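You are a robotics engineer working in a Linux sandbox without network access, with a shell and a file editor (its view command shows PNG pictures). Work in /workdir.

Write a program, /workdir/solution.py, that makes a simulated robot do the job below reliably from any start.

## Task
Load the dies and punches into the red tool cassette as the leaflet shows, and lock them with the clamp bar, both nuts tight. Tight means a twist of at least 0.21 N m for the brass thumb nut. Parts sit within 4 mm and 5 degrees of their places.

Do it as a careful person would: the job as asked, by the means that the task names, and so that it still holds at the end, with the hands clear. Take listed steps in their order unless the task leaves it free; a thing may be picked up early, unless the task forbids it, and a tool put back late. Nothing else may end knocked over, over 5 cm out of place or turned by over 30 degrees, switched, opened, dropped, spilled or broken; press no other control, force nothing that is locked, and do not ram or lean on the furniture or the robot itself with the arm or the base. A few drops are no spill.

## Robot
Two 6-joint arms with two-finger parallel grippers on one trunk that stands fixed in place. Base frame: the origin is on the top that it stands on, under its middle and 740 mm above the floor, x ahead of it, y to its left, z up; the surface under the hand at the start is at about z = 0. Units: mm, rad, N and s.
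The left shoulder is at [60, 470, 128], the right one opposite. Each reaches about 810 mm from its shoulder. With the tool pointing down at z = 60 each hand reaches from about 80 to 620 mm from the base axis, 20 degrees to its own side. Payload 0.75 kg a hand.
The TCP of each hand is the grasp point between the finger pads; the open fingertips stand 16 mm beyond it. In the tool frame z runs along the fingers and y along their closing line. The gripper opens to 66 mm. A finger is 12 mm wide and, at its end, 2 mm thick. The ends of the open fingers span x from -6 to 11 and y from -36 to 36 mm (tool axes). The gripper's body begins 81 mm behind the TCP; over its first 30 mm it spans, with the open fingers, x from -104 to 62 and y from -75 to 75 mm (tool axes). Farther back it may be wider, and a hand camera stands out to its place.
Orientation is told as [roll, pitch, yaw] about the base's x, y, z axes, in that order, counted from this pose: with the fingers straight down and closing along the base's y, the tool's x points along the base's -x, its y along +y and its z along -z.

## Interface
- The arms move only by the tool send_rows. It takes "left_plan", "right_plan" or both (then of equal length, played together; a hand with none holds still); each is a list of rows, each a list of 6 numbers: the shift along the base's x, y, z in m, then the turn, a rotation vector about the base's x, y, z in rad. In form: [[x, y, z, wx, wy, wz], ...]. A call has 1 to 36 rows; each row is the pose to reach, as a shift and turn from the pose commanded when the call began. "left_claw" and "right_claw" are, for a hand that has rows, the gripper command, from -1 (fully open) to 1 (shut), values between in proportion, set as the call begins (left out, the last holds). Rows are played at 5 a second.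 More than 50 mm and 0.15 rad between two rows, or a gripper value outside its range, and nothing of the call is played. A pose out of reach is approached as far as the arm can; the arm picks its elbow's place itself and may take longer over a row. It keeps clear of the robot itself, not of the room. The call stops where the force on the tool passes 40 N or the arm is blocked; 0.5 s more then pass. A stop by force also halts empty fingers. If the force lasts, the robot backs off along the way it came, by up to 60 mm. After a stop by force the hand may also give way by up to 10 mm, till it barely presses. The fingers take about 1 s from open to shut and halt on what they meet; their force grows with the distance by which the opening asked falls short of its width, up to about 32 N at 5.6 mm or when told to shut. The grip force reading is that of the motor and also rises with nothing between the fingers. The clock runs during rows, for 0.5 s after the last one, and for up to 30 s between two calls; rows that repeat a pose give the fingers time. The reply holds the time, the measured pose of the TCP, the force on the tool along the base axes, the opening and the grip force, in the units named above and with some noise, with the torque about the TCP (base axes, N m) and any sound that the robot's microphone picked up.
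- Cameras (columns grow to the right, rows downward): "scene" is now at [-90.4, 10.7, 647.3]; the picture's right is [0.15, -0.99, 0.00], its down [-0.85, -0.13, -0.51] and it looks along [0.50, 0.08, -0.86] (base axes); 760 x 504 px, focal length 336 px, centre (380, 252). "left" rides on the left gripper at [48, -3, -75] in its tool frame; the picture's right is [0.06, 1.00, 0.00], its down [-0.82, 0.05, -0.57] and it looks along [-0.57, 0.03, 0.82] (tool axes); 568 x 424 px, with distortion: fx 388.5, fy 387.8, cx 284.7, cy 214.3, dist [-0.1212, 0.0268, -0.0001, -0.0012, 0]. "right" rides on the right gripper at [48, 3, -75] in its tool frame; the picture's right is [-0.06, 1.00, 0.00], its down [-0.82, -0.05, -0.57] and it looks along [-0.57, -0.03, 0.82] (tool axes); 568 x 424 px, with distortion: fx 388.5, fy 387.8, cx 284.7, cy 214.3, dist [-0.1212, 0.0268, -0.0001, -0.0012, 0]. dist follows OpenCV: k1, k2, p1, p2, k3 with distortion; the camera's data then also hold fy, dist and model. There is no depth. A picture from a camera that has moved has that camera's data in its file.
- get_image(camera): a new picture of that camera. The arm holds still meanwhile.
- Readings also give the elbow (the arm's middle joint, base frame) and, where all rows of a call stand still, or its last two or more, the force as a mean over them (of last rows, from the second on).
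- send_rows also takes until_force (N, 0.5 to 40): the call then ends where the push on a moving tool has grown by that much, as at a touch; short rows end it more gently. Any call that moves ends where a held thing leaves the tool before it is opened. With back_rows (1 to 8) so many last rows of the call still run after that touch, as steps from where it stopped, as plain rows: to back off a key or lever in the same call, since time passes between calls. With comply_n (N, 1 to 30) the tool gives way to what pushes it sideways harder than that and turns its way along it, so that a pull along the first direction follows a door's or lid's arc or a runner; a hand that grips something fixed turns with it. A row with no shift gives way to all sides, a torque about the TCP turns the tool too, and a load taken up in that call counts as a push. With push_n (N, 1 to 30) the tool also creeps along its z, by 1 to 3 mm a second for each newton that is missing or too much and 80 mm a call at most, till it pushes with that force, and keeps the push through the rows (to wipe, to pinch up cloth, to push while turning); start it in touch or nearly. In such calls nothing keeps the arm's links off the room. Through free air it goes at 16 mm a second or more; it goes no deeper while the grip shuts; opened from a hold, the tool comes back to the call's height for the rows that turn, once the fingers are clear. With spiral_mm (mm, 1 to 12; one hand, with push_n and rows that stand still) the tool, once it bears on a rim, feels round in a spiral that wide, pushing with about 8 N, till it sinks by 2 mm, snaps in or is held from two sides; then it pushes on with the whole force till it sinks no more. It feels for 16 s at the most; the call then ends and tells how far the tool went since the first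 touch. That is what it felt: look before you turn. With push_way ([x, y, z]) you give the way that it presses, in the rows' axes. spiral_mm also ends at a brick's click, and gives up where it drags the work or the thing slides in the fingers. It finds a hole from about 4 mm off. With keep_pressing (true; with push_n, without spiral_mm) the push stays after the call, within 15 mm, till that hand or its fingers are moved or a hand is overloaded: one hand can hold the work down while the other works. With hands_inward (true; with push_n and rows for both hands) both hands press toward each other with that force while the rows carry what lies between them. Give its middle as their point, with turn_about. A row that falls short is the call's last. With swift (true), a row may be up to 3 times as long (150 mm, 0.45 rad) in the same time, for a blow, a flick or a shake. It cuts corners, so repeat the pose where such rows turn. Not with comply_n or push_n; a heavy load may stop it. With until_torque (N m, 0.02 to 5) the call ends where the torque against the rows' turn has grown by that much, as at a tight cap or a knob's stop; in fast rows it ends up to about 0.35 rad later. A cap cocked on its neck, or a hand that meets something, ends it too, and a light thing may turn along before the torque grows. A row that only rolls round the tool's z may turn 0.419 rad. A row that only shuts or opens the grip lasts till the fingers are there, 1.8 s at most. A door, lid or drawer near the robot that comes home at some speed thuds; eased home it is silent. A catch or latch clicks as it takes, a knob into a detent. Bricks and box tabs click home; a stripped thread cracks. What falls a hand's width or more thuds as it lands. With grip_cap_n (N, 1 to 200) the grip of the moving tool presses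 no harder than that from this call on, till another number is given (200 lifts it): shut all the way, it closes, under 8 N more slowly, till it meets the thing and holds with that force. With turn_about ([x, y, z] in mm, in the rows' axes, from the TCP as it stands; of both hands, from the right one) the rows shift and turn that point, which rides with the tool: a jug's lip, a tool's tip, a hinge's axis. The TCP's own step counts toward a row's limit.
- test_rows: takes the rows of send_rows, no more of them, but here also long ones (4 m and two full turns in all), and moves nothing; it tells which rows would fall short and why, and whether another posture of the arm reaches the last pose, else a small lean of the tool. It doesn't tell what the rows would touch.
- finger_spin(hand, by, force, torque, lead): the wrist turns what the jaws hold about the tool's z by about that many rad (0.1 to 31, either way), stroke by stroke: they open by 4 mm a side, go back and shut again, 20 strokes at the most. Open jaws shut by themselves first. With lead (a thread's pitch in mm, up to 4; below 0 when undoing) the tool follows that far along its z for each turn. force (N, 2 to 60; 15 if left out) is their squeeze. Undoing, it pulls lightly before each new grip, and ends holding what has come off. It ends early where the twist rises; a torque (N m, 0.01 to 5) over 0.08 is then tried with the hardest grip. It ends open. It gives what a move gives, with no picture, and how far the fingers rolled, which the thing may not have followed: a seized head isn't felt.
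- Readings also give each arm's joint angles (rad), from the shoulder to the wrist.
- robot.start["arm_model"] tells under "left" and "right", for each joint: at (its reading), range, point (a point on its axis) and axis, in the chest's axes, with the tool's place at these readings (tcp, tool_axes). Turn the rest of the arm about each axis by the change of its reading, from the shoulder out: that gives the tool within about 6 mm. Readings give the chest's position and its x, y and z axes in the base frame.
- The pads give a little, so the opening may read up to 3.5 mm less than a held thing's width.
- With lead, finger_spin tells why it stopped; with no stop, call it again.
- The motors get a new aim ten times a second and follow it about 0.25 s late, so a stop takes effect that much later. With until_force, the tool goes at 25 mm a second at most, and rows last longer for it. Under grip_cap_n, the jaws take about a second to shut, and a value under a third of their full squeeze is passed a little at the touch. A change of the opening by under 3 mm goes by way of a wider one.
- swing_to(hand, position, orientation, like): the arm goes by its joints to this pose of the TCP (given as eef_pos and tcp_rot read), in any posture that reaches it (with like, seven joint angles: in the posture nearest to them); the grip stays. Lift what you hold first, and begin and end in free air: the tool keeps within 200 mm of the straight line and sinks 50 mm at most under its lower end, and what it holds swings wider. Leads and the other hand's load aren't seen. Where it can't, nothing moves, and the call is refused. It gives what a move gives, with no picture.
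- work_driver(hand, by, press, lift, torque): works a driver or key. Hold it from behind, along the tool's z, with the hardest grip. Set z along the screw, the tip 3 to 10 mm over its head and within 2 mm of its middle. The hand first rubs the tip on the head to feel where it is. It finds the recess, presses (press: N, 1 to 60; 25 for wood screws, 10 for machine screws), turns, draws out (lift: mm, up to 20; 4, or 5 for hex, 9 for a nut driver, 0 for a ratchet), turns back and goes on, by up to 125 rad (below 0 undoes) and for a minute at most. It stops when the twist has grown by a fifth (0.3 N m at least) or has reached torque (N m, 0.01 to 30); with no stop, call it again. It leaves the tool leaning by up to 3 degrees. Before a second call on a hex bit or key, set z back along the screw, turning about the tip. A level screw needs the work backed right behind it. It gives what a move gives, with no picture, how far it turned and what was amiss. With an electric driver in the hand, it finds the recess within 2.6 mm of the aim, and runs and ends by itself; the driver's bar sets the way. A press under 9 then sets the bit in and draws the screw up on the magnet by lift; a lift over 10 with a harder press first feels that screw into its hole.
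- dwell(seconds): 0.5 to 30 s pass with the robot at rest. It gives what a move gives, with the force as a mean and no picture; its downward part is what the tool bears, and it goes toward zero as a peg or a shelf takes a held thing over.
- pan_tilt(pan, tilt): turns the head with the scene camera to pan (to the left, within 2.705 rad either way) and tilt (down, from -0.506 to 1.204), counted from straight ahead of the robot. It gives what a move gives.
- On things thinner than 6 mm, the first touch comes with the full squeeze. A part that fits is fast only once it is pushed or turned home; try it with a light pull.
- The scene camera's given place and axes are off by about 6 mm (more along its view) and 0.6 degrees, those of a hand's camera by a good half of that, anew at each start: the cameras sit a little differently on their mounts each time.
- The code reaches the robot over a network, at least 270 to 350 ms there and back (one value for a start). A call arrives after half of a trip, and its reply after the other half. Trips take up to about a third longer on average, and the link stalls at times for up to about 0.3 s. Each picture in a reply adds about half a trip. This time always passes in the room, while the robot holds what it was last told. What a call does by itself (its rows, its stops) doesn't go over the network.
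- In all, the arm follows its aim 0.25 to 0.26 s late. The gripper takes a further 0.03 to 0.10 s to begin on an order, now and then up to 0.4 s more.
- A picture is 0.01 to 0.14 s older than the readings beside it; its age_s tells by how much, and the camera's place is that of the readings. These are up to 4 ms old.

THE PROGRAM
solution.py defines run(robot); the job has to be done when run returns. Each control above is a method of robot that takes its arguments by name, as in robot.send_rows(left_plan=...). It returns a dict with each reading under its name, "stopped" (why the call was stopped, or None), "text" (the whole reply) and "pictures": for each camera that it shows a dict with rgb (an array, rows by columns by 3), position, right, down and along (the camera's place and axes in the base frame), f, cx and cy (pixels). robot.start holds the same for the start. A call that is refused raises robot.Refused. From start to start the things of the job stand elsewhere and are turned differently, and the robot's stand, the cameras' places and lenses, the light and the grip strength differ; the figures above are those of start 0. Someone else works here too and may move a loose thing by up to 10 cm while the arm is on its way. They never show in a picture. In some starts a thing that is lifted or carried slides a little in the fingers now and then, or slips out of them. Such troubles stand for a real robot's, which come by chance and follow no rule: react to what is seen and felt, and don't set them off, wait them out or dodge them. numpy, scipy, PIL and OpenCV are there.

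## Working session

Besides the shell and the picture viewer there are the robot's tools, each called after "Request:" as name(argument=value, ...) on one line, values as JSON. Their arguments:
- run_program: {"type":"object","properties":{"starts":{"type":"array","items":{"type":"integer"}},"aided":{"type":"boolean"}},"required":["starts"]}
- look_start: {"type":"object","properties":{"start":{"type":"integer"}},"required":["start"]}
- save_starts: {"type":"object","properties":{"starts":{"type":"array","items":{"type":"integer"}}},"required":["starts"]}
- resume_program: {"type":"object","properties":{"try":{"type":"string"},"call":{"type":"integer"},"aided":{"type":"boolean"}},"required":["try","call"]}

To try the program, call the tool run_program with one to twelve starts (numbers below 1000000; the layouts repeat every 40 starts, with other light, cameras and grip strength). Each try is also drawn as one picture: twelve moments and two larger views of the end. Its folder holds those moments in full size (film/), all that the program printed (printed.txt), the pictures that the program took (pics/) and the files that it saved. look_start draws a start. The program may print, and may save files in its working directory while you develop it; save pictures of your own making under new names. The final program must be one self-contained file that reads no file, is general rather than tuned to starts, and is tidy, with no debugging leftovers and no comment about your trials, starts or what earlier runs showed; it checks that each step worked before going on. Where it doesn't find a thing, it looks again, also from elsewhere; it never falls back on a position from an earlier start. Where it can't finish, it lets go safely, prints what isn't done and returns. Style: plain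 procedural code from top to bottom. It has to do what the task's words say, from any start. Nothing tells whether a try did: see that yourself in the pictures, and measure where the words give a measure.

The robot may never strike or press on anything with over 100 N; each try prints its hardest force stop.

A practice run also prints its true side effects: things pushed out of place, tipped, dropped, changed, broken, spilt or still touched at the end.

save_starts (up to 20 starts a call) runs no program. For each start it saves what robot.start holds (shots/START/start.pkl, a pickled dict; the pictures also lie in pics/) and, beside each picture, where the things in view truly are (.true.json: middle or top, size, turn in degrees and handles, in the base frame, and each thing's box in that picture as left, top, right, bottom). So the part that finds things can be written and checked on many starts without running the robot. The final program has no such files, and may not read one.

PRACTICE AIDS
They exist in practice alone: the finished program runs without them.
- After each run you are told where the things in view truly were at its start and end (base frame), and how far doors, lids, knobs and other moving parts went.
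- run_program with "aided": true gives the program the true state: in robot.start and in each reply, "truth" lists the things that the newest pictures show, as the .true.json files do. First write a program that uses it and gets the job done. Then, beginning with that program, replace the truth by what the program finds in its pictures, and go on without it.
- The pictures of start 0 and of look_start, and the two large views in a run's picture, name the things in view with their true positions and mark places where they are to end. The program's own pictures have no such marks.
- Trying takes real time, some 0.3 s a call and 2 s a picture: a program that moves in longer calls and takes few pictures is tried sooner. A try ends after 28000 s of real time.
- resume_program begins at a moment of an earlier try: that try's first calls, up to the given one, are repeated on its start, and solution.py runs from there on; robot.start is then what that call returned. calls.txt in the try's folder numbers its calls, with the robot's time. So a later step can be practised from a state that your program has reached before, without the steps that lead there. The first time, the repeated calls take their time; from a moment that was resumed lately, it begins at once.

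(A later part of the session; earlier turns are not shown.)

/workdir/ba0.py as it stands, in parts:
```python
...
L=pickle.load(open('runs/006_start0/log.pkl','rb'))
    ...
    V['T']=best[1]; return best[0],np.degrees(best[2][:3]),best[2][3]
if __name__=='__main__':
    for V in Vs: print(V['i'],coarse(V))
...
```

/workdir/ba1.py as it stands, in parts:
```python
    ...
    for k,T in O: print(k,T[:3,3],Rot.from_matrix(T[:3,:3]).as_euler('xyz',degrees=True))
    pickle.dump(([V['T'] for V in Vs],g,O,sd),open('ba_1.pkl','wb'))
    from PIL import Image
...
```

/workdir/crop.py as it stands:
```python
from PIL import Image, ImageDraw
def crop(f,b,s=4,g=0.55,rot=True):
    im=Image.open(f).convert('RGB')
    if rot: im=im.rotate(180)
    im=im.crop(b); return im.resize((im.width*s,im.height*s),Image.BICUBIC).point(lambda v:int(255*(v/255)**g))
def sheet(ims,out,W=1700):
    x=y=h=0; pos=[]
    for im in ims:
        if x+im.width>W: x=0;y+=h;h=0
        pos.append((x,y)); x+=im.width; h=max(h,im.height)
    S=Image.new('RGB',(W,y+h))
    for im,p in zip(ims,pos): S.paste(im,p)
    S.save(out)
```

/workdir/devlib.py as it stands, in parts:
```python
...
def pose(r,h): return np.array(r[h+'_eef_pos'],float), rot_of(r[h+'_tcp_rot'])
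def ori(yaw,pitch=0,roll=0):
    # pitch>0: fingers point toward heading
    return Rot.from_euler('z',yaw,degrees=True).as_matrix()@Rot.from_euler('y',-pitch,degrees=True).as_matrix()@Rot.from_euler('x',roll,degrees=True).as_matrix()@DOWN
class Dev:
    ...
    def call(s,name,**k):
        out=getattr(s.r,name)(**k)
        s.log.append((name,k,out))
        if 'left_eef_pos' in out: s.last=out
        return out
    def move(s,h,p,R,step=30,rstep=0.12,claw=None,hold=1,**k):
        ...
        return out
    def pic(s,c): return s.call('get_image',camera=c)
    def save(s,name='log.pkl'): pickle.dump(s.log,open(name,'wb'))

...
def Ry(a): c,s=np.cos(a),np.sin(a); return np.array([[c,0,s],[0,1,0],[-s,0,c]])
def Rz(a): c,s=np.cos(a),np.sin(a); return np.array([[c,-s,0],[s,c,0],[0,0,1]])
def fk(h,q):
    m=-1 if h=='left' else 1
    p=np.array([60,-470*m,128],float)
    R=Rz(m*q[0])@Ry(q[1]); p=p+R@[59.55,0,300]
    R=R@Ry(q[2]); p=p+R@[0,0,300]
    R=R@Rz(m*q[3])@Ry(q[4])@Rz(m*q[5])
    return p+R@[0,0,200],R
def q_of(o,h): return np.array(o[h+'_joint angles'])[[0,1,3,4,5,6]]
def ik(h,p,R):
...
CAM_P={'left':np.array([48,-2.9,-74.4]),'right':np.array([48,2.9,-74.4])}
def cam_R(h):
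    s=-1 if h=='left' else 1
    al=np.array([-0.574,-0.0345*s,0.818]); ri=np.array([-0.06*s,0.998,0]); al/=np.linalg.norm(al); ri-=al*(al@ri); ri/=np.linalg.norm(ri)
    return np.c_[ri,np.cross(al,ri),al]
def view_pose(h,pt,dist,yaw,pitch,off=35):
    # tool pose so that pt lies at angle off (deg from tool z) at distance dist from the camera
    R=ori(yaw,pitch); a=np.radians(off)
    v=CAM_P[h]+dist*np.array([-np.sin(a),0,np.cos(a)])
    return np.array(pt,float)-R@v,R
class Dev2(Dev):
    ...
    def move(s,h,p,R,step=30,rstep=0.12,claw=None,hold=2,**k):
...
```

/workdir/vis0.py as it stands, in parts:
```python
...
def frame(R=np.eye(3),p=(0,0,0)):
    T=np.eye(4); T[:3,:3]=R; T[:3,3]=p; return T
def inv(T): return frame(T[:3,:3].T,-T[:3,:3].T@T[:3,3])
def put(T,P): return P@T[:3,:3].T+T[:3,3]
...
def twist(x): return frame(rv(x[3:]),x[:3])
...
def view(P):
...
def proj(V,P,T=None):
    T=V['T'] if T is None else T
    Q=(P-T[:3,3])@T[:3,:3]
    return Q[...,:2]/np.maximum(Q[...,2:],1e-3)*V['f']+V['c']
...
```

```bash
cd /workdir; cat > arm1.py <<'E'
from ba0 import *
Ts,g,O,sd=pickle.load(open('ba_1.pkl','rb'))
F=np.diag([-1.,-1,1])
def chain(h,q):
    m=-1 if h=='left' else 1
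    p=np.array([60,-470*m,128.]); out=[]
    R=Rz(m*q[0]); out.append((p,np.array([0,0,m*1.]))); out.append((p,R[:,1])); R=R@Ry(q[1]); p=p+R@[59.55,0,300]; out.append((p,R[:,1]))
    R=R@Ry(q[2]); p=p+R@[0,0,300]; out.append((p,m*R[:,2])); R=R@Rz(m*q[3]); out.append((p,R[:,1])); R=R@Ry(q[4]); out.append((p,m*R[:,2])); R=R@Rz(m*q[5])
    return out,frame(R,p+R@[0,0,200])
def grav(h,q):
    J,T=chain(h,q); w=J[4][0]; e=J[2][0]; s=J[1][0]
    ms=[(0.8,s+(e-s)*.7,2),(0.32,e+(w-e)*.35,3),(0.41,e+(w-e)*.85,4),(0.95,put(T,np.array([-10,0,-100.])),6)]
    return np.array([sum(m*9.81*np.cross(c-J[j][0],[0,0,-1])@J[j][1]/1000 for m,c,n in ms if n>j) for j in range(6)])
def Jq(o,h): return q_of(o,h)
for h in ('left','right'):
    M=frame(cam_R(h)@F,CAM_P[h]); D=[]
    for V,T,s in zip(Vs,Ts,sd[:6*len(Vs)].reshape(-1,6)):
        if V['cam']!=h: continue
        A=V['T0']@inv(M); q=ik(h,A[:3,3],A[:3,:3]); q2=ik(h,*pose(V['rd'],h))
        prev=[o for n,k,o in L[:V['i']] if 'clock' in o]; dq=Jq(V['rd'],h)-Jq(prev[-2],h) if len(prev)>1 else np.zeros(6)
        D.append((q,q2,Jq(V['rd'],h),T,s,np.tanh(dq/.02)))
    for name,use,src in (('off',[0],1),('off+flex',[0,1],0),('off+flex',[0,1],1),('off+flex',[0,1],2),('+dir',[0,1,2],1),('+sgn',[0,1,3],1),('+scale',[0,1,4],1),('+base',[0,1,5],1),('all',[0,1,2,3,4,5],1)):
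        def res(x,raw=False):
            x=x.reshape(7,6); k=np.array([i in use for i in range(6)])[:,None]*x[:6]; out=[]
            for d in D:
                q=d[src]; T,s,dr=d[3:]; tau=grav(h,q)
                P=twist(k[5]*[100,100,100,.1,.1,.1])@chain(h,q+k[0]+k[1]*tau*[.1,.1,.1,1,1,1]+k[2]*dr+k[3]*np.tanh(tau/.05)+k[4]*(q-[1,0,1.7,0,1.2,0]))[1]@M@twist(x[6]*[100,100,100,.3,.3,.3])
                e=np.r_[T[:3,3]-P[:3,3],np.degrees(Rot.from_matrix(T[:3,:3]@P[:3,:3].T).as_rotvec())]
                out.append(e if raw else e/np.r_[[max(s[:3].max(),.3)]*3,[max(np.degrees(s[3:].max()),.1)]*3])
            return np.array(out) if raw else np.r_[np.ravel(out),x.ravel()/.03]
        r=least_squares(res,np.zeros(42)); e=res(r.x,True); x=r.x.reshape(7,6)
        print(h,name,src,round(r.cost),np.sqrt((e**2).mean(0)))
        if name in('all',) or (name=='off+flex' and src==1): print(np.degrees(x[:5]),x[5]*100,x[6]*[100,100,100,17,17,17])
E
time python3 arm1.py
```

```text
left off 1 1080 [2.43 2.67 1.12 0.16 0.15 0.25]
left off+flex 0 861 [2.27 2.23 0.62 0.19 0.16 0.25]
left off+flex 1 1000 [2.4  2.54 0.75 0.19 0.18 0.24]
[[ 0.37 -1.    0.21  0.44 -2.07 -2.76]
 [-0.    0.63  1.37  0.21  0.42  0.13]
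 [-0.    0.   -0.   -0.    0.    0.  ]
 [ 0.   -0.    0.    0.    0.   -0.  ]
 [ 0.    0.   -0.    0.    0.   -0.  ]] [-0. -0. -0.  0.  0. -0.] [-4.44 -1.06 -5.44  0.18  0.05  0.13]
left off+flex 2 983 [2.39 2.52 0.78 0.2  0.18 0.24]
left +dir 1 961 [2.37 2.35 0.76 0.18 0.19 0.28]
left +sgn 1 979 [2.35 2.49 0.76 0.2  0.22 0.22]
left +scale 1 852 [2.27 1.85 0.71 0.15 0.19 0.38]
left +base 1 300 [1.53 0.52 0.36 0.1  0.09 0.25]
left all 1 255 [1.38 0.63 0.43 0.11 0.12 0.24]
[[-0.12 -0.29 -0.53  0.25 -1.81 -3.31]
 [-0.    1.33  1.04  0.05  0.53 -0.09]
 [ 0.01  0.   -0.01 -0.   -0.04 -0.03]
 [-0.   -0.29 -0.53  0.05 -0.1  -1.79]
 [-0.25 -0.6   0.56  0.32  0.34 -0.07]] [-8.16  1.06  0.56 -0.55  3.53  3.92] [-6.12 -1.69 -3.65 -0.02  0.09  0.11]
right off 1 343 [1.56 2.   1.35 0.12 0.11 0.08]
right off+flex 0 260 [1.35 1.92 0.81 0.18 0.09 0.08]
right off+flex 1 267 [1.43 1.88 0.75 0.19 0.1  0.1 ]
[[ 0.3  -0.65 -1.2   0.44 -1.61  1.17]
 [-0.    0.52  3.61  0.34  0.37  0.29]
 [-0.   -0.    0.   -0.    0.   -0.  ]
 [ 0.    0.   -0.   -0.   -0.    0.  ]
 [ 0.    0.    0.    0.   -0.   -0.  ]] [-0.  0.  0.  0. -0. -0.] [-2.15 -0.89  2.22  0.71  0.01  0.05]
right off+flex 2 261 [1.39 1.89 0.75 0.18 0.09 0.1 ]
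right +dir 1 252 [1.39 1.8  0.75 0.19 0.1  0.13]
right +sgn 1 258 [1.37 1.85 0.79 0.16 0.14 0.12]
right +scale 1 199 [1.31 1.47 0.73 0.12 0.09 0.12]
right +base 1 21 [0.31 0.33 0.18 0.07 0.07 0.03]
right all 1 19 [0.28 0.32 0.17 0.06 0.07 0.03]
[[ 0.14 -0.07 -0.2   0.16 -1.53  0.93]
 [-0.   -0.16  0.17 -0.35 -0.1  -0.05]
 [ 0.03  0.    0.01  0.03 -0.01  0.  ]
 [-0.   -0.07 -0.2   0.04 -0.01 -0.97]
 [-0.09  0.11  0.01 -0.16 -0.03 -0.06]] [-5.78 -0.44 -1.34 -1.43  6.13 -2.71] [-0.06 -2.67  2.89  0.58  0.03  0.08]
real	0m59.605s
user	1m5.932s
sys	0m0.587s
```

```bash
cd /workdir; python3 - <<'E'
s=open('arm1.py').read()
s=s.replace("for name,use,src in (('off',[0],1),('off+flex',[0,1],0),('off+flex',[0,1],1),('off+flex',[0,1],2),('+dir',[0,1,2],1),('+sgn',[0,1,3],1),('+scale',[0,1,4],1),('+base',[0,1,5],1),('all',[0,1,2,3,4,5],1)):","for name,use,src in (('ob',[0,5],0),('ob',[0,5],1),('ob',[0,5],2),('ofb',[0,1,5],0),('all',[0,1,5],1)):")
s=s.replace("r=least_squares(res,np.zeros(42))","r=least_squares(res,np.zeros(42),loss='cauchy')")
s=s.replace("        if name in('all',)","        if name=='all' and h=='left': print(e)\n        if name in('all','ob') and src==1")
s=s.replace("x[:5]","x[:2]")
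open('arm2.py','w').write(s)
E
python3 arm2.py
```

```text
left ob 0 31 [1.73 0.42 0.28 0.12 0.09 0.28]
left ob 1 32 [1.7  0.44 0.29 0.1  0.1  0.27]
[[-0.14 -0.11 -0.22  0.22 -1.85 -3.34]
 [ 0.   -0.    0.    0.    0.    0.  ]] [-7.63  0.07 -0.35 -1.08  3.07  0.52] [-6.25 -2.   -4.91  0.02  0.06 -0.01]
left ob 2 40 [1.73 0.4  0.44 0.12 0.1  0.27]
left ofb 0 30 [1.73 0.4  0.28 0.12 0.09 0.28]
left all 1 32 [1.7  0.43 0.3  0.1  0.1  0.27]
[[-0.05  0.66  0.44 -0.05  0.07 -0.09]
 [-0.24  0.19  0.13 -0.04 -0.09  0.01]
 [-0.01 -0.43  0.26  0.15 -0.05  0.05]
 [ 0.02  0.4   0.06 -0.02 -0.   -0.07]
 [ 0.35 -0.08 -0.17  0.12  0.07 -0.04]
 [-0.8   0.01 -0.88 -0.23 -0.25  0.33]
 [-8.19 -0.19 -0.14 -0.02 -0.17  0.85]
 [ 0.1   0.15  0.26 -0.01  0.05  0.01]
 [ 0.11 -0.33  0.1   0.06 -0.05  0.04]
 [ 0.25 -0.06 -0.17 -0.01  0.02  0.02]
 [-0.18  0.45  0.14 -0.06 -0.01 -0.01]
 [ 0.09 -0.06 -0.36  0.01  0.07 -0.01]
 [ 0.07  0.11 -0.   -0.05 -0.04  0.01]
 [-0.12  0.07 -0.17  0.01  0.03  0.01]
 [ 0.05 -0.28 -0.25  0.01 -0.03  0.04]
 [-0.27  0.5  -0.23 -0.07 -0.04 -0.02]
 [-0.19 -0.07  0.1  -0.04  0.05  0.  ]
 [-0.03 -0.13  0.03  0.1  -0.07 -0.04]
 [-0.21  0.15 -0.27 -0.08 -0.01 -0.01]
 [-0.72 -1.29  0.38 -0.16  0.18  0.91]
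 [ 0.23  0.5   0.37 -0.05  0.06  0.02]
 [-0.14  0.29  0.44  0.01 -0.    0.01]
 [ 0.79 -0.78 -0.09  0.18  0.19 -0.08]
 [ 0.46 -0.47  0.26  0.22  0.12 -0.12]]
[[-0.14 -0.07 -0.3   0.22 -1.86 -3.34]
 [-0.   -0.06  0.25  0.07 -0.05  0.08]] [-7.65  0.05 -0.22 -1.17  3.09  0.52] [-6.26 -2.02 -4.87  0.04  0.06 -0.  ]
right ob 0 11 [0.28 0.34 0.19 0.09 0.06 0.03]
right ob 1 13 [0.33 0.34 0.17 0.07 0.07 0.03]
[[ 0.03 -0.21 -0.25  0.18 -1.57  0.93]
 [-0.    0.    0.   -0.    0.   -0.  ]] [-6.59 -0.36 -0.68 -1.35  6.22 -0.56] [-0.08 -2.39  3.08  0.64  0.03  0.05]
right ob 2 13 [0.3  0.32 0.28 0.08 0.05 0.05]
right ofb 0 11 [0.29 0.34 0.19 0.09 0.05 0.02]
right all 1 13 [0.34 0.34 0.17 0.07 0.07 0.03]
[[ 0.03 -0.17 -0.3   0.18 -1.57  0.94]
 [-0.   -0.04  0.15  0.02  0.04 -0.06]] [-6.57 -0.41 -0.49 -1.3   6.17 -0.57] [-0.08 -2.36  3.15  0.65  0.03  0.06]
```

```bash
cd /workdir
cat > solution.py <<'E'
import sys, os
sys.path.insert(0,'/workdir')
from devlib import *
def run(robot):
    D=Dev2(robot); t0=time.time()
    D.move('right',[250,-300,220],ori(0))
    h='left'; R=ori(-90,0)
    D.move(h,[260,40,200],R)
    p=np.array([260,40,130.]); D.move(h,p,R)
    def mv(d,hold=0):
        nonlocal p
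        p=p+d; D.move(h,p,R,hold=hold)
    for i in range(3): D.call('dwell',seconds=3)
    for i in range(6): mv([0,0,-1])
    for i in range(14): mv([0,0,3])
    for i in range(14): mv([0,0,-3])
    for i in range(8): mv([1.5,0,0])
    for i in range(12): mv([-1.5,0,0])
    for i in range(8): mv([0,1.5,0])
    for i in range(12): mv([0,-1.5,0])
    for i in range(4): mv([0,0,0],hold=5)
    for d in ([0,0,20],[0,0,-20],[20,0,0],[-20,0,0],[0,20,0],[0,-20,0]): mv(d); mv([0,0,0])
    print('real',time.time()-t0)
    D.move(h,[250,150,200],ori(-90,0))
    for yaw in (0,-90,-135):
        D.move(h,[250,150,200],ori(yaw,0))
        if D.move('right',[250,-130,260],ori(90,45)): D.pic('right')
    D.move(h,[250,150,200],ori(90,0)) or D.move(h,[250,150,200],ori(-20,0)) 
    D.move(h,[250,150,200],ori(90,0)); D.pic('right')
    p,R=view_pose(h,[300,330,20],120,-90,-10,30); D.move(h,[250,250,200],ori(0,0)); D.move(h,p+[0,0,80],R); D.move(h,p,R)
    for c in (-1,-0.5,0,0.3,0.6,1):
        D.move(h,p,R,claw=c,hold=6); D.pic(h)
    print('real',time.time()-t0)
    D.save()
E
```

```text
(no output)
```

Request:
run_program(starts=[0])

```text
start 0: the program ran to its end; ended at 183 s after 124 calls; force stops 0; side effects: none; picture: runs/007_start0/film.png
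truly, at the start (base frame, mm): green-banded die middle [211.0, 476.0, 17.0], turned 12.0 degrees; red-banded die middle [323.0, 212.0, 10.0], turned -63.0 degrees; blue-banded die middle [345.0, 485.0, 17.0], turned -14.0 degrees; yellow-banded die middle [145.0, 205.0, 30.0], turned 171.0 degrees; ear punch middle [469.0, -227.0, 40.0], turned -63.0 degrees; orange-banded punch middle [452.0, -343.0, 40.0], turned -121.0 degrees; blue-banded punch middle [127.0, -145.0, 40.0], turned 12.0 degrees; ear punch middle [423.0, -149.0, 40.0], turned -160.0 degrees; clamp bar middle [409.0, 67.0, 47.0], turned -80.0 degrees; brass thumb nut middle [452.0, 264.0, 9.0], turned 44.0 degrees; brass thumb nut middle [333.0, -139.0, 9.0], turned -40.0 degrees; leaflet middle [598.0, 96.0, 133.0], turned -93.0 degrees; ring binder middle [620.0, 560.0, 159.0], turned -88.0 degrees
truly, at the end (base frame, mm): green-banded die middle [211.0, 476.0, 17.0], turned 12.0 degrees; red-banded die middle [323.0, 212.0, 10.0], turned -63.0 degrees; blue-banded die middle [345.0, 485.0, 17.0], turned -14.0 degrees; yellow-banded die middle [145.0, 205.0, 30.0], turned 171.0 degrees; ear punch middle [469.0, -227.0, 40.0], turned -63.0 degrees; blue-banded punch middle [127.0, -145.0, 40.0], turned 12.0 degrees; ear punch middle [423.0, -149.0, 40.0], turned -160.0 degrees; clamp bar middle [409.0, 67.0, 47.0], turned -80.0 degrees; brass thumb nut middle [452.0, 264.0, 9.0], turned 44.0 degrees; brass thumb nut middle [333.0, -139.0, 9.0], turned -40.0 degrees; leaflet middle [598.0, 96.0, 133.0], turned -93.0 degrees; ring binder middle [620.0, 560.0, 159.0], turned -88.0 degrees
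.1] None [-8.9, 16.3, -3.8] 66.2 []
117.6 left to [254.  34. 124.] err [  1.1   0.9 -11.3] [1.2 1.5 0.1] None [6.8, -14.9, 2.3] 66.2 []
118.7 left to [254.  34. 124.] err [  0.8   1.4 -11.9] [1.2 1.5 0.1] None [6.8, -14.6, 2.2] 66.2 []
119.8 left to [254.  54. 124.] err [ -1.4  -1.  -13.1] [1.6 1.7 0.1] None [7.1, -17.3, 0.6] 66.2 []
120.9 left to [254.  54. 124.] err [ -1.3  -0.2 -13.9] [1.6 1.7 0.1] None [7.6, -18.3, 1.6] 66.2 []
122.0 left to [254.  34. 124.] err [-0.4  4.6 -2.7] [0.1 1.  0.1] None [-7.0, 15.3, -4.5] 66.2 []
123.1 left to [254.  34. 124.] err [-0.4  3.1 -1.9] [0.1 1.  0.1] None [-4.3, 12.7, -1.9] 66.2 []
real 82.69162917137146
125.4 left to [250. 150. 200.] err [-0.6 -2.2 -7.6] [0.8 1.5 0.1] None [7.0, -14.1, 2.9] 66.2 []
129.4 left to [250. 150. 200.] err [ 0.  -1.3 -6.5] [ 0.8  0.3 -0.4] None [6.2, -12.1, 2.3] 66.2 []
133.8 right to [ 250. -130.  260.] err [-4.6 -2.4  5.2] [0.  1.4 0.7] None [-8.1, -6.8, -3.9] 65.9 []
138.4 left to [250. 150. 200.] err [-0.8  1.3 -4.2] [0.8 1.4 0.2] None [-4.4, 4.7, -7.2] 66.2 []
139.9 right to [ 250. -130.  260.] err [-3.4 -1.8  6.1] [0.2 1.3 0.6] None [-5.7, -4.1, -2.0] 65.9 []
143.1 left to [250. 150. 200.] err [0.1 0.9 0.1] [0.7 1.4 0.3] None [-5.9, 9.5, -6.9] 66.2 []
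144.6 right to [ 250. -130.  260.] err [-2.9 -1.2  6.4] [0.2 1.3 0.7] None [-6.5, -7.2, -5.0] 65.9 []
UNREACH left [250. 150. 200.] 13 20
149.9 left to [250. 150. 200.] err [ 1.2 -0.3 -4.3] [ 0.6  0.3 -0.2] None [4.4, -6.5, -0.1] 66.2 []
154.4 left to [250. 150. 200.] err [-0.2  1.  -0.4] [ 1.6 -0.2 -0.4] None [-3.9, 6.4, -5.3] 66.2 []
159.0 left to [250. 250. 200.] err [ 0.6 -1.5 -1.1] [ 0.3  0.2 -0.2] None [6.6, -9.1, 3.5] 66.2 []
163.1 left to [303. 337. 131.] err [-0.5 -0.8  7.3] [-0.6  0.7  0.3] None [-1.2, -2.1, 6.4] 66.2 []
165.0 left to [303. 337.  51.] err [-2.   0.3  7.7] [-0.7  0.7  0.2] None [1.1, -0.4, 6.7] 66.2 []
167.3 left to [303. 337.  51.] err [-2.4  0.6  7.3] [-0.6  0.8  0.2] None [0.1, -0.9, 6.3] 66.2 []
170.4 left to [303. 337.  51.] err [-2.6  1.1  7.2] [-0.6  0.8  0.2] None [-4.3, 1.2, 1.3] 50.0 []
173.5 left to [303. 337.  51.] err [-2.3  0.9  6.8] [-0.6  0.8  0.2] None [-1.3, 1.4, 2.3] 32.9 []
176.5 left to [303. 337.  51.] err [-2.8  0.8  6.2] [-0.6  0.8  0.2] None [-3.9, 1.2, 0.5] 23.0 []
179.6 left to [303. 337.  51.] err [-2.8  0.9  6.1] [-0.4  0.8  0.3] None [-1.1, 2.3, 1.7] 13.0 []
182.6 left to [303. 337.  51.] err [-3.3  0.5  5.9] [-0.6  1.1  0.3] None [-2.0, 0.8, 0.2] 0.0 []
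real 127.20045948028564
```

```bash
cd /workdir; cat > fr0.py <<'E'
import pickle,sys,numpy as np
from devlib import *
np.set_printoptions(precision=2,suppress=True,linewidth=170)
L=pickle.load(open(sys.argv[1]+'/log.pkl','rb')); h='left'
p,R=pose(L[0][2],h); t=0
for i,(n,k,o) in enumerate(L[:102]):
    if 'clock' not in o: continue
    d=np.zeros(6)
    if h+'_plan' in k:
        d=np.array(k[h+'_plan'][-1]); p=p+d[:3]*1000; R=Rot.from_rotvec(d[3:]).as_matrix()@R
    p1,R1=pose(o,h)
    print(i,round(o['clock']-t,1),np.round(d[:3]*1000,1),np.round(p1-p,1),np.round(1000*(ik(h,p1,R1)-ik(h,p,R))).astype(int),np.round(o[h+'_wrist_force'])); t=o['clock']
E
python3 fr0.py $(ls -d runs/*_start0 | tail -1)
```

```text
0 0.0 [0. 0. 0.] [0. 0. 0.] [0 0 0 0 0 0] [-1. -0. -1.]
1 2.7 [0. 0. 0.] [-0.3 -0.1  0. ] [-2  1 -1  4  2 -1] [ 1. -1.  0.]
2 4.2 [ -78.  -207.4  -32.9] [ 0.2  2.1 -0.8] [-10  -1   5  17   5  -2] [-9. 18. -9.]
3 1.9 [  0.   0. -70.] [-0.2  3.6  3.9] [-10 -14   9  18   5  -8] [ 2. -2.  6.]
4 3.8 [0. 0. 0.] [-0.4  4.   2.7] [-10 -12  10  18   7  -8] [1. 0. 4.]
5 3.9 [0. 0. 0.] [-0.9  4.1  1.9] [ -9 -12  12  17   5  -7] [-0.  1.  3.]
6 3.9 [0. 0. 0.] [-0.9  4.3  1. ] [-10 -11  15  18   3  -8] [-1.  2.  3.]
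7 1.1 [ 0.  0. -1.] [-0.9  4.3  1.8] [-10 -12  13  18   5  -9] [-4.  6.  2.]
8 1.1 [ 0.  0. -1.] [-0.9  3.9  0.8] [ -9  -7   8  18   9 -10] [-4.  9.  0.]
9 1.1 [ 0.  0. -1.] [-0.7  3.5  0.7] [ -9  -5   6  18  10 -10] [-4.  8.  0.]
10 1.1 [ 0.  0. -1.] [-0.4  3.   1.1] [-10  -3   2  18  12 -10] [-4.  8.  1.]
11 1.0 [ 0.  0. -1.] [0.3 2.1 1.9] [-10  -5   1  18   8  -9] [ 2. -4.  6.]
12 1.1 [ 0.  0. -1.] [0.1 2.  2. ] [-10  -4  -1  19  10  -9] [-1.  2.  4.]
13 1.2 [0. 0. 3.] [ 0.   2.1 -1.1] [-10  -2   7  18   1  -9] [-4. 10. -1.]
14 1.1 [0. 0. 3.] [-0.6  3.  -2.9] [-9 -1 11 18  1 -9] [-7. 14. -5.]
15 1.1 [0. 0. 3.] [-0.7  2.8 -3.4] [ -9   3   7  18   5 -10] [-6. 14. -6.]
16 1.1 [0. 0. 3.] [-1.   2.8 -3.6] [ -9   5   5  19   9 -10] [-7. 13. -5.]
17 1.1 [0. 0. 3.] [-1.2  3.1 -6.3] [ -8   5  13  18   2 -10] [-3.  9. -4.]
18 1.1 [0. 0. 3.] [-1.   2.6 -6.6] [ -8   7  11  18   2 -10] [-5. 11. -6.]
19 1.1 [0. 0. 3.] [-1.1  3.  -7.4] [-8  8 13 18  1 -9] [-5. 10. -5.]
20 1.1 [0. 0. 3.] [-1.  3. -8.] [-8  9 12 18  2 -8] [-4. 10. -6.]
21 1.1 [0. 0. 3.] [-1.1  3.3 -9.4] [-9 10 15 19  1 -9] [-4.  9. -7.]
22 1.0 [0. 0. 3.] [-0.6  1.8 -6.7] [ -8  12   4  18   6 -10] [-5. 11. -6.]
23 1.1 [0. 0. 3.] [-0.9  2.1 -8.3] [-8 12  9 18  3 -9] [-4. 11. -6.]
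24 1.1 [0. 0. 3.] [ -1.2   2.6 -10.8] [-7 14 15 18  0 -9] [-2.  6. -6.]
25 1.1 [0. 0. 3.] [ -1.    2.3 -10.4] [-8 15 12 18  2 -9] [-4.  8. -6.]
26 1.0 [0. 0. 3.] [ -0.9   2.3 -10.1] [ -9  15  10  19   4 -10] [-3.  8. -7.]
27 1.1 [ 0.  0. -3.] [-0.8  2.1 -6.8] [-8 15  0 18 14 -9] [ 1. -1. -1.]
28 1.2 [ 0.  0. -3.] [ 0.   0.6 -4. ] [-8 13 -7 18 13 -9] [  7. -11.   6.]
29 1.2 [ 0.  0. -3.] [-0.1  0.8 -4.1] [-8 12 -5 18 12 -7] [  5. -11.   6.]
30 1.1 [ 0.  0. -3.] [-0.6  1.5 -4.6] [-8 10  0 17 10 -7] [  6. -10.   5.]
31 1.1 [ 0.  0. -3.] [-0.2  0.6 -2.6] [-8 11 -8 18 14 -7] [ 5. -9.  5.]
32 1.1 [ 0.  0. -3.] [ 0.1  0.3 -0.8] [ -8   9 -11  17  15  -8] [ 4. -7.  6.]
33 1.1 [ 0.  0. -3.] [ 0.1  1.2 -1.8] [-8  7 -5 17 11 -8] [ 4. -7.  5.]
34 1.0 [ 0.  0. -3.] [-0.5  1.6 -2.8] [-7  6 -1 16 10 -7] [ 4. -8.  5.]
35 1.1 [ 0.  0. -3.] [-0.1  1.2 -1.2] [-7  5 -4 16 11 -8] [ 3. -6.  4.]
36 1.1 [ 0.  0. -3.] [0.1 0.9 0.9] [-8  4 -9 16 15 -8] [ 3. -6.  6.]
37 1.1 [ 0.  0. -3.] [-0.2  1.4 -0.5] [-8  3 -2 16 10 -8] [ 3. -6.  6.]
38 1.0 [ 0.  0. -3.] [0.  1.5 0.5] [-8  0 -2 16  9 -8] [ 2. -4.  5.]
39 1.3 [ 0.  0. -3.] [-0.1  1.   2.2] [-8 -2 -4 18 10 -9] [ 2. -4.  6.]
40 1.1 [ 0.  0. -3.] [0.2 0.9 4.4] [-8 -4 -9 17 15 -9] [ 1. -2.  7.]
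41 1.0 [1.5 0.  0. ] [-1.6  1.2  3.3] [-5 -6 -1 16 11 -6] [ 1. -2.  6.]
42 1.1 [1.5 0.  0. ] [-2.4  1.3  2.2] [-4 -5  1 17 10 -5] [-4.  7. -0.]
43 1.1 [1.5 0.  0. ] [-2.7  2.   2.4] [-4 -8  5 17  9 -5] [-2.  6.  1.]
44 1.1 [1.5 0.  0. ] [-2.5  2.2  0.3] [-4 -4  6 16  9 -5] [-9. 16. -5.]
45 1.0 [1.5 0.  0. ] [-2.7  2.9  0.3] [-4 -7 10 16  7 -5] [-8. 13. -1.]
46 1.2 [1.5 0.  0. ] [-2.9  2.3 -0.1] [-3 -5  8 16  7 -4] [-9. 17. -4.]
47 1.0 [1.5 0.  0. ] [-2.3  1.9  0.5] [-4 -3  3 16 10 -5] [-10.  16.  -4.]
48 1.1 [1.5 0.  0. ] [-3.1  2.1  0.4] [-3 -5  7 15  8 -3] [-8. 13. -2.]
49 1.1 [-1.5  0.   0. ] [-1.5  2.   0.4] [-6 -3  4 16  7 -7] [-3.  6.  1.]
50 1.2 [-1.5  0.   0. ] [0.1 2.3 0. ] [-9  0  1 15 10 -9] [ 4. -5.  5.]
51 1.1 [-1.5  0.   0. ] [ 0.   2.2 -0.9] [ -9   2  -1  16  11 -10] [ 2. -1.  3.]
52 1.0 [-1.5  0.   0. ] [ 0.3  2.2 -2.6] [ -9   4   2  16   7 -10] [ 5. -7.  4.]
53 1.2 [-1.5  0.   0. ] [ 0.6  2.3 -3.2] [-10   7   0  16   9 -11] [ 4. -9.  4.]
54 1.1 [-1.5  0.   0. ] [ 1.   2.  -3.2] [-10   8  -2  16   9 -11] [ 3. -4.  2.]
55 1.0 [-1.5  0.   0. ] [ 0.9  1.8 -4.1] [-10  10  -3  15  10 -10] [ 5. -9.  4.]
56 1.1 [-1.5  0.   0. ] [ 0.5  1.9 -6.3] [ -9  13   0  15   7 -10] [  6. -11.   3.]
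57 1.1 [-1.5  0.   0. ] [ 0.4  1.5 -6.4] [-8 14 -1 15  7 -9] [ 3. -6.  1.]
58 1.1 [-1.5  0.   0. ] [ 0.6  1.4 -6.9] [ -9  18  -5  17  10 -11] [  5. -12.   2.]
59 1.1 [-1.5  0.   0. ] [-0.1  1.9 -9. ] [-8 19  1 15  7 -9] [  7. -14.   3.]
60 1.1 [-1.5  0.   0. ] [ 0.1  1.8 -9.5] [-8 21 -1 16  8 -9] [  7. -13.   1.]
61 1.1 [0.  1.5 0. ] [-0.1  0.6 -9.7] [-7 26 -8 15 12 -7] [  7. -15.   1.]
62 1.1 [0.  1.5 0. ] [ -1.1   0.8 -12.1] [-5 30 -7 16 14 -6] [  8. -18.   1.]
63 1.1 [0.  1.5 0. ] [ -1.2  -0.5 -12.1] [ -4  34 -14  16  16  -5] [  7. -16.   0.]
64 1.1 [0.  1.5 0. ] [ -2.1   0.1 -12.4] [-3 32 -9 16 14 -4] [  8. -20.   1.]
65 1.0 [0.  1.5 0. ] [ -1.8   0.6 -12.6] [-4 31 -6 16 13 -5] [  7. -19.   1.]
66 1.1 [0.  1.5 0. ] [ -2.    0.9 -11.8] [-4 29 -6 16 15 -5] [  8. -19.   2.]
67 1.2 [0.  1.5 0. ] [ -1.9   0.6 -12.6] [-3 31 -6 16 13 -4] [  7. -19.   2.]
68 1.0 [0.  1.5 0. ] [ -2.1   1.6 -12.4] [-4 28 -1 16 11 -5] [  8. -20.   1.]
69 1.1 [ 0.  -1.5  0. ] [ -2.1   3.2 -12.2] [-5 22  7 16  9 -7] [ 1. -2. -5.]
70 1.1 [ 0.  -1.5  0. ] [ -1.4   3.3 -10.2] [-7 18  7 16  8 -8] [-3.  7. -6.]
71 1.1 [ 0.  -1.5  0. ] [-0.6  3.2 -8. ] [-8 13  8 15  5 -9] [-3.  9. -6.]
72 1.1 [ 0.  -1.5  0. ] [-0.6  4.1 -6.5] [ -9   8  10  15   7 -10] [-4. 10. -5.]
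73 1.1 [ 0.  -1.5  0. ] [-0.4  4.7 -5.4] [-10   3  14  16   4 -11] [-2.  8. -3.]
74 1.1 [ 0.  -1.5  0. ] [-0.6  3.7 -2.7] [ -9  -2  13  15   2 -10] [-6. 15. -5.]
75 1.3 [ 0.  -1.5  0. ] [ 0.   3.2 -0.6] [ -9  -5  10  16   2 -11] [-6. 16. -2.]
76 1.1 [ 0.  -1.5  0. ] [-0.6  3.2 -0.5] [-8 -6 11 16  2 -9] [-8. 16. -5.]
77 1.1 [ 0.  -1.5  0. ] [-0.5  3.6  0. ] [-8 -6 10 15  5 -9] [-7. 16. -4.]
78 1.1 [ 0.  -1.5  0. ] [-0.3  3.  -1.1] [-8 -3  9 15  3 -9] [-7. 17. -4.]
79 1.0 [ 0.  -1.5  0. ] [-0.5  3.8 -0.4] [-9 -7 12 15  3 -9] [-8. 18. -4.]
80 1.1 [ 0.  -1.5  0. ] [-1.2  2.5 -1.1] [-6 -3  9 15  3 -7] [-7. 17. -4.]
81 2.1 [0. 0. 0.] [-1.2  2.  -0.8] [-6 -2  5 15  5 -6] [-5. 15. -2.]
82 2.1 [0. 0. 0.] [-1.   1.9 -0.6] [-6 -2  6 16  3 -7] [-5. 12. -1.]
83 2.1 [0. 0. 0.] [-1.   1.7 -0.6] [-6 -2  5 16  4 -7] [-2.  7. -0.]
84 2.1 [0. 0. 0.] [-1.1  1.7 -0.7] [-6  0  3 15  6 -6] [-3.  8. -0.]
85 1.1 [ 0.  0. 20.] [-1.8  2.4 -9.6] [-5 10 16 15 -4 -7] [-5. 11. -5.]
86 1.1 [0. 0. 0.] [-1.4  2.6 -9.2] [-6 10 16 15 -3 -8] [-4.  6. -5.]
87 1.1 [  0.   0. -20.] [-1.3  1.5  0.1] [-5 -1  1 15  9 -6] [ 3. -6.  5.]
88 1.0 [0. 0. 0.] [-1.1  1.9 -0.7] [-6 -1  4 15  6 -6] [ 2. -4.  4.]
89 1.1 [20.  0.  0.] [-4.4  1.7 -2.4] [ 1 -5 16 15 -2  0] [-8. 16. -5.]
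90 1.1 [0. 0. 0.] [-3.8  1.6 -2.3] [ 0 -3 13 15 -1 -1] [-9. 16. -4.]
91 1.1 [-20.   0.   0.] [  1.1   0.9 -11.3] [ -9  28  -6  15   9 -10] [  7. -15.   2.]
92 1.1 [0. 0. 0.] [  0.8   1.4 -11.9] [ -9  26  -1  15   5 -10] [  7. -15.   2.]
93 1.1 [ 0. 20.  0.] [ -1.4  -1.  -13.1] [ -3  37 -13  16  14  -4] [  7. -17.   1.]
94 1.1 [0. 0. 0.] [ -1.3  -0.2 -13.9] [-4 36 -8 16 11 -5] [  8. -18.   2.]
95 1.1 [  0. -20.   0.] [-0.4  4.6 -2.7] [ -9  -8  21  15  -5 -10] [-7. 15. -4.]
96 1.1 [0. 0. 0.] [-0.4  3.1 -1.9] [-8 -3 12 15  0 -9] [-4. 13. -2.]
97 2.3 [ -4. 116.  76.] [-0.6 -2.2 -7.6] [-4 24 -5 15  6 -3] [  7. -14.   3.]
98 4.0 [0. 0. 0.] [ 0.  -1.3 -6.5] [ 3 15  3 -3 -3 -3] [  6. -12.   2.]
99 4.4 [0. 0. 0.] [-0.1 -0.8 -6.4] [ 3 14  4 -3 -3 -4] [  5. -10.   1.]
101 4.6 [0. 0. 0.] [-0.8  1.3 -4.2] [-8 13 -1 14 14 -5] [-4.  5. -7.]
```

```bash
cd /workdir; F=($(ls runs/007_start0/pics/*.png | grep -v 000_ | grep -v scene)); python3 - <<E
from crop import *
F="${F[@]}".split()
sheet([crop(f,(0,0,568,424),1,0.55) for f in F[:4]+F[4:5]+F[6:]],'pics/a.png',1710)
E
```

```text
(no output)
```

View /workdir/pics/a.png

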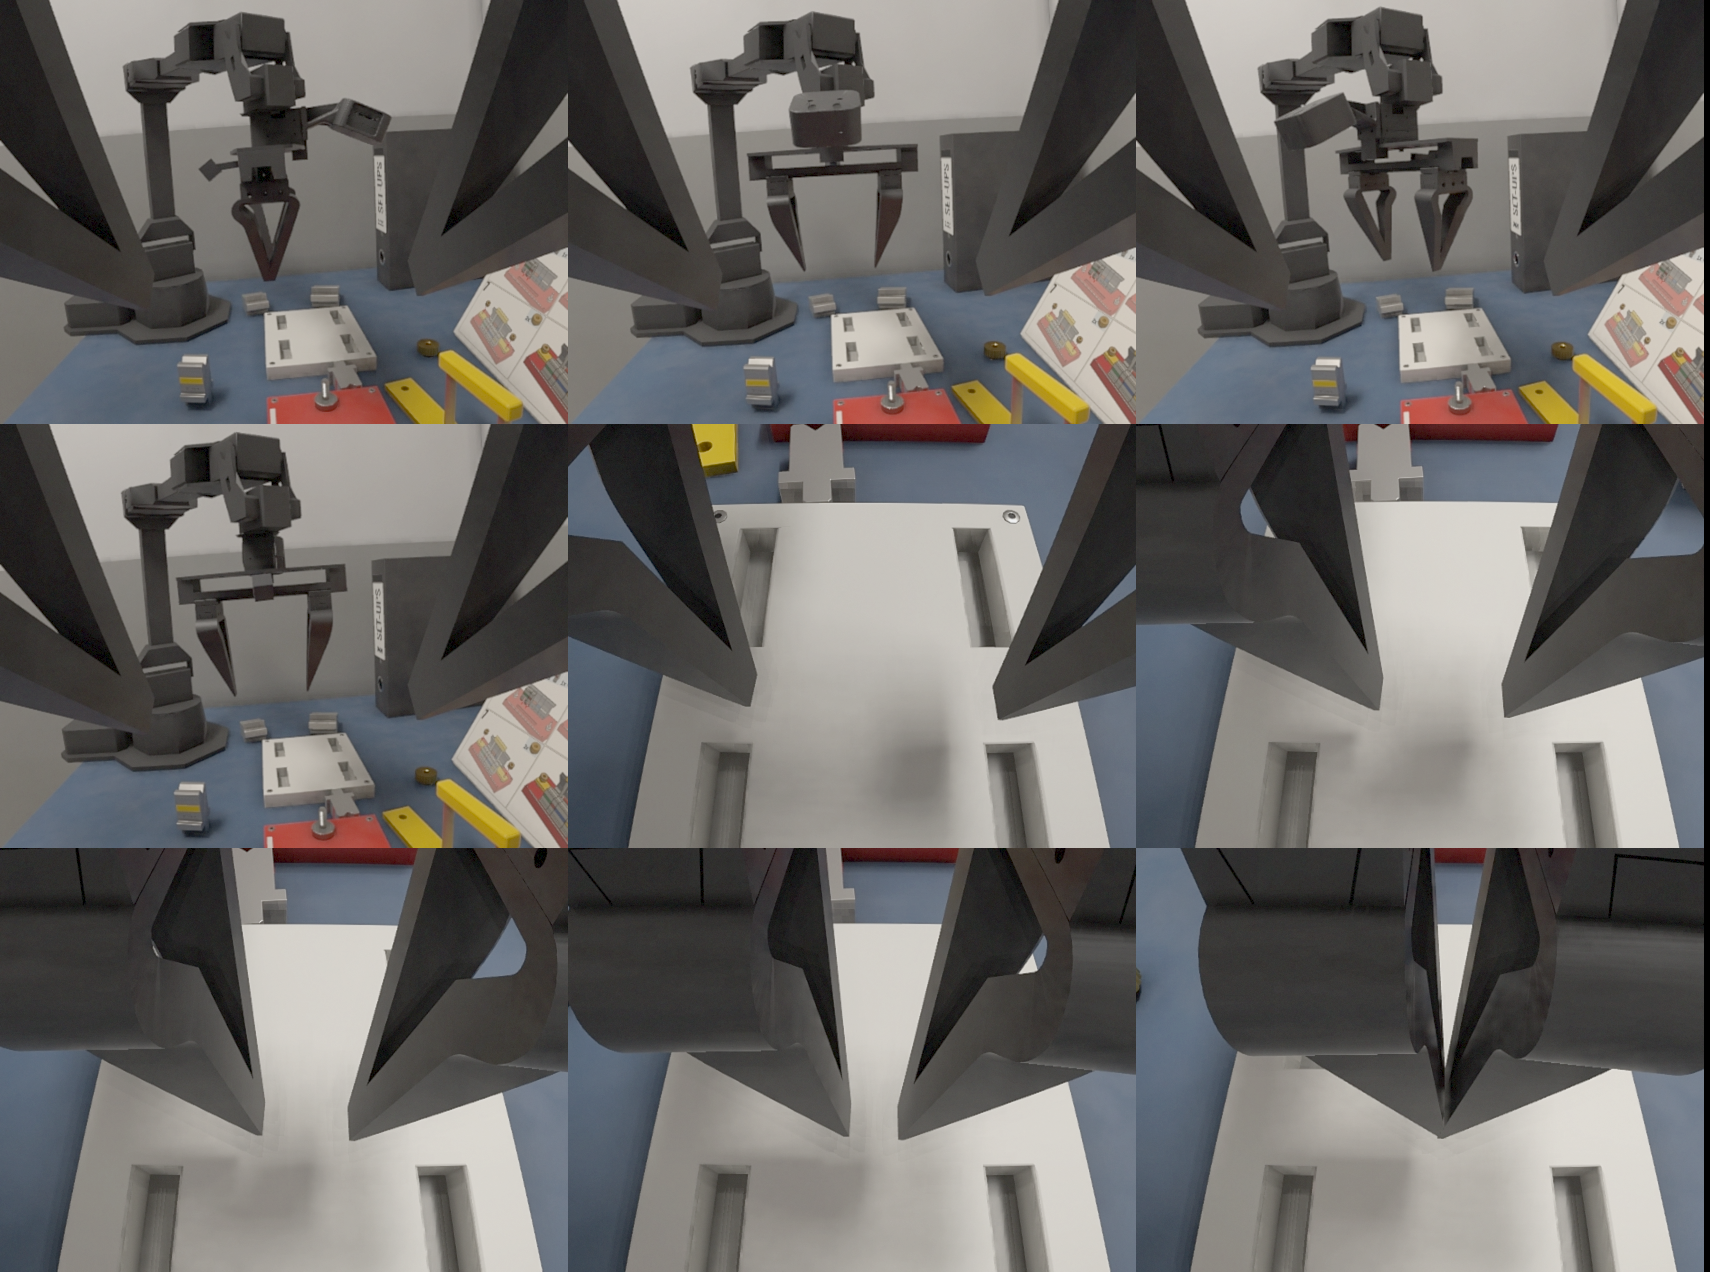

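```bash
cd /workdir; cat > grip0.py <<'E'
from geo import *
from devlib import *
from PIL import Image, ImageDraw
from crop import sheet
L=pickle.load(open('runs/007_start0/log.pkl','rb'))
F=np.diag([-1.,-1,1])
CAL={'left':([-0.14,-0.11,-0.22,0.22,-1.85,-3.34],[-7.63,0.07,-0.35,-1.08e-3,3.07e-3,0.52e-3],[-6.25,-2.,-4.91,0.02/57,0.06/57,0]),
'right':([0.03,-0.21,-0.25,0.18,-1.57,0.93],[-6.59,-0.36,-0.68,-1.35e-3,6.22e-3,-0.56e-3],[-0.08,-2.39,3.08,0.64/57,0.03/57,0.05/57])}
def true(o,h):
    p,R=fk(h,ik(h,*pose(o,h))+np.radians(CAL[h][0])); T=twist(np.array(CAL[h][1]))@frame(R,p); M=frame(cam_R(h)@F,CAM_P[h])
    C=T@M@twist(np.array(CAL[h][2])); return C@inv(M),C
Vs=[]
for n,k,o in L:
    if 'clock' in o: last=o
    if n=='get_image':
        c=k['camera']; V=view(o['pictures'][c]); V['T']=true(last,c)[1]; V['rd']=last; V['cam']=c; Vs.append(V)
if __name__=='__main__':
    ims=[]
    for i,ax in ((0,0),(3,1)):
        V=Vs[i]; T=true(V['rd'],'left')[0]; s=3
        a,z=np.meshgrid(np.arange(130,-130,-1/s),np.arange(-260,30,1/s)); P=np.zeros(a.shape+(3,)); P[...,ax]=a; P[...,2]=z
        uv=proj(V,put(T,P)).astype(np.float32); im=cv2.remap(V['img'],uv[...,0],uv[...,1],cv2.INTER_CUBIC)
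        im=Image.fromarray((255*(np.clip(im,0,255)/255)**.5).astype(np.uint8)); d=ImageDraw.Draw(im)
        for v in range(-120,130,20): d.line([((130-v)*s,0),((130-v)*s,999)],fill=(0,160,0)); d.text(((130-v)*s+2,0),str(v),fill=(255,0,0))
        for v in range(-240,30,20): d.line([(0,(v+260)*s),(999,(v+260)*s)],fill=(0,160,0)); d.text((0,(v+260)*s),str(v),fill=(255,0,0))
        ims.append(im)
    for i in (4,7):
        im=Image.fromarray((255*(np.clip(Vs[i]['img'],0,255)/255)**.5).astype(np.uint8)).crop((0,0,620,340)).resize((775,425),Image.BICUBIC); ims.append(im)
    sheet(ims,'pics/a.png',1560)
E
python3 grip0.py
```

```text
(no output)
```

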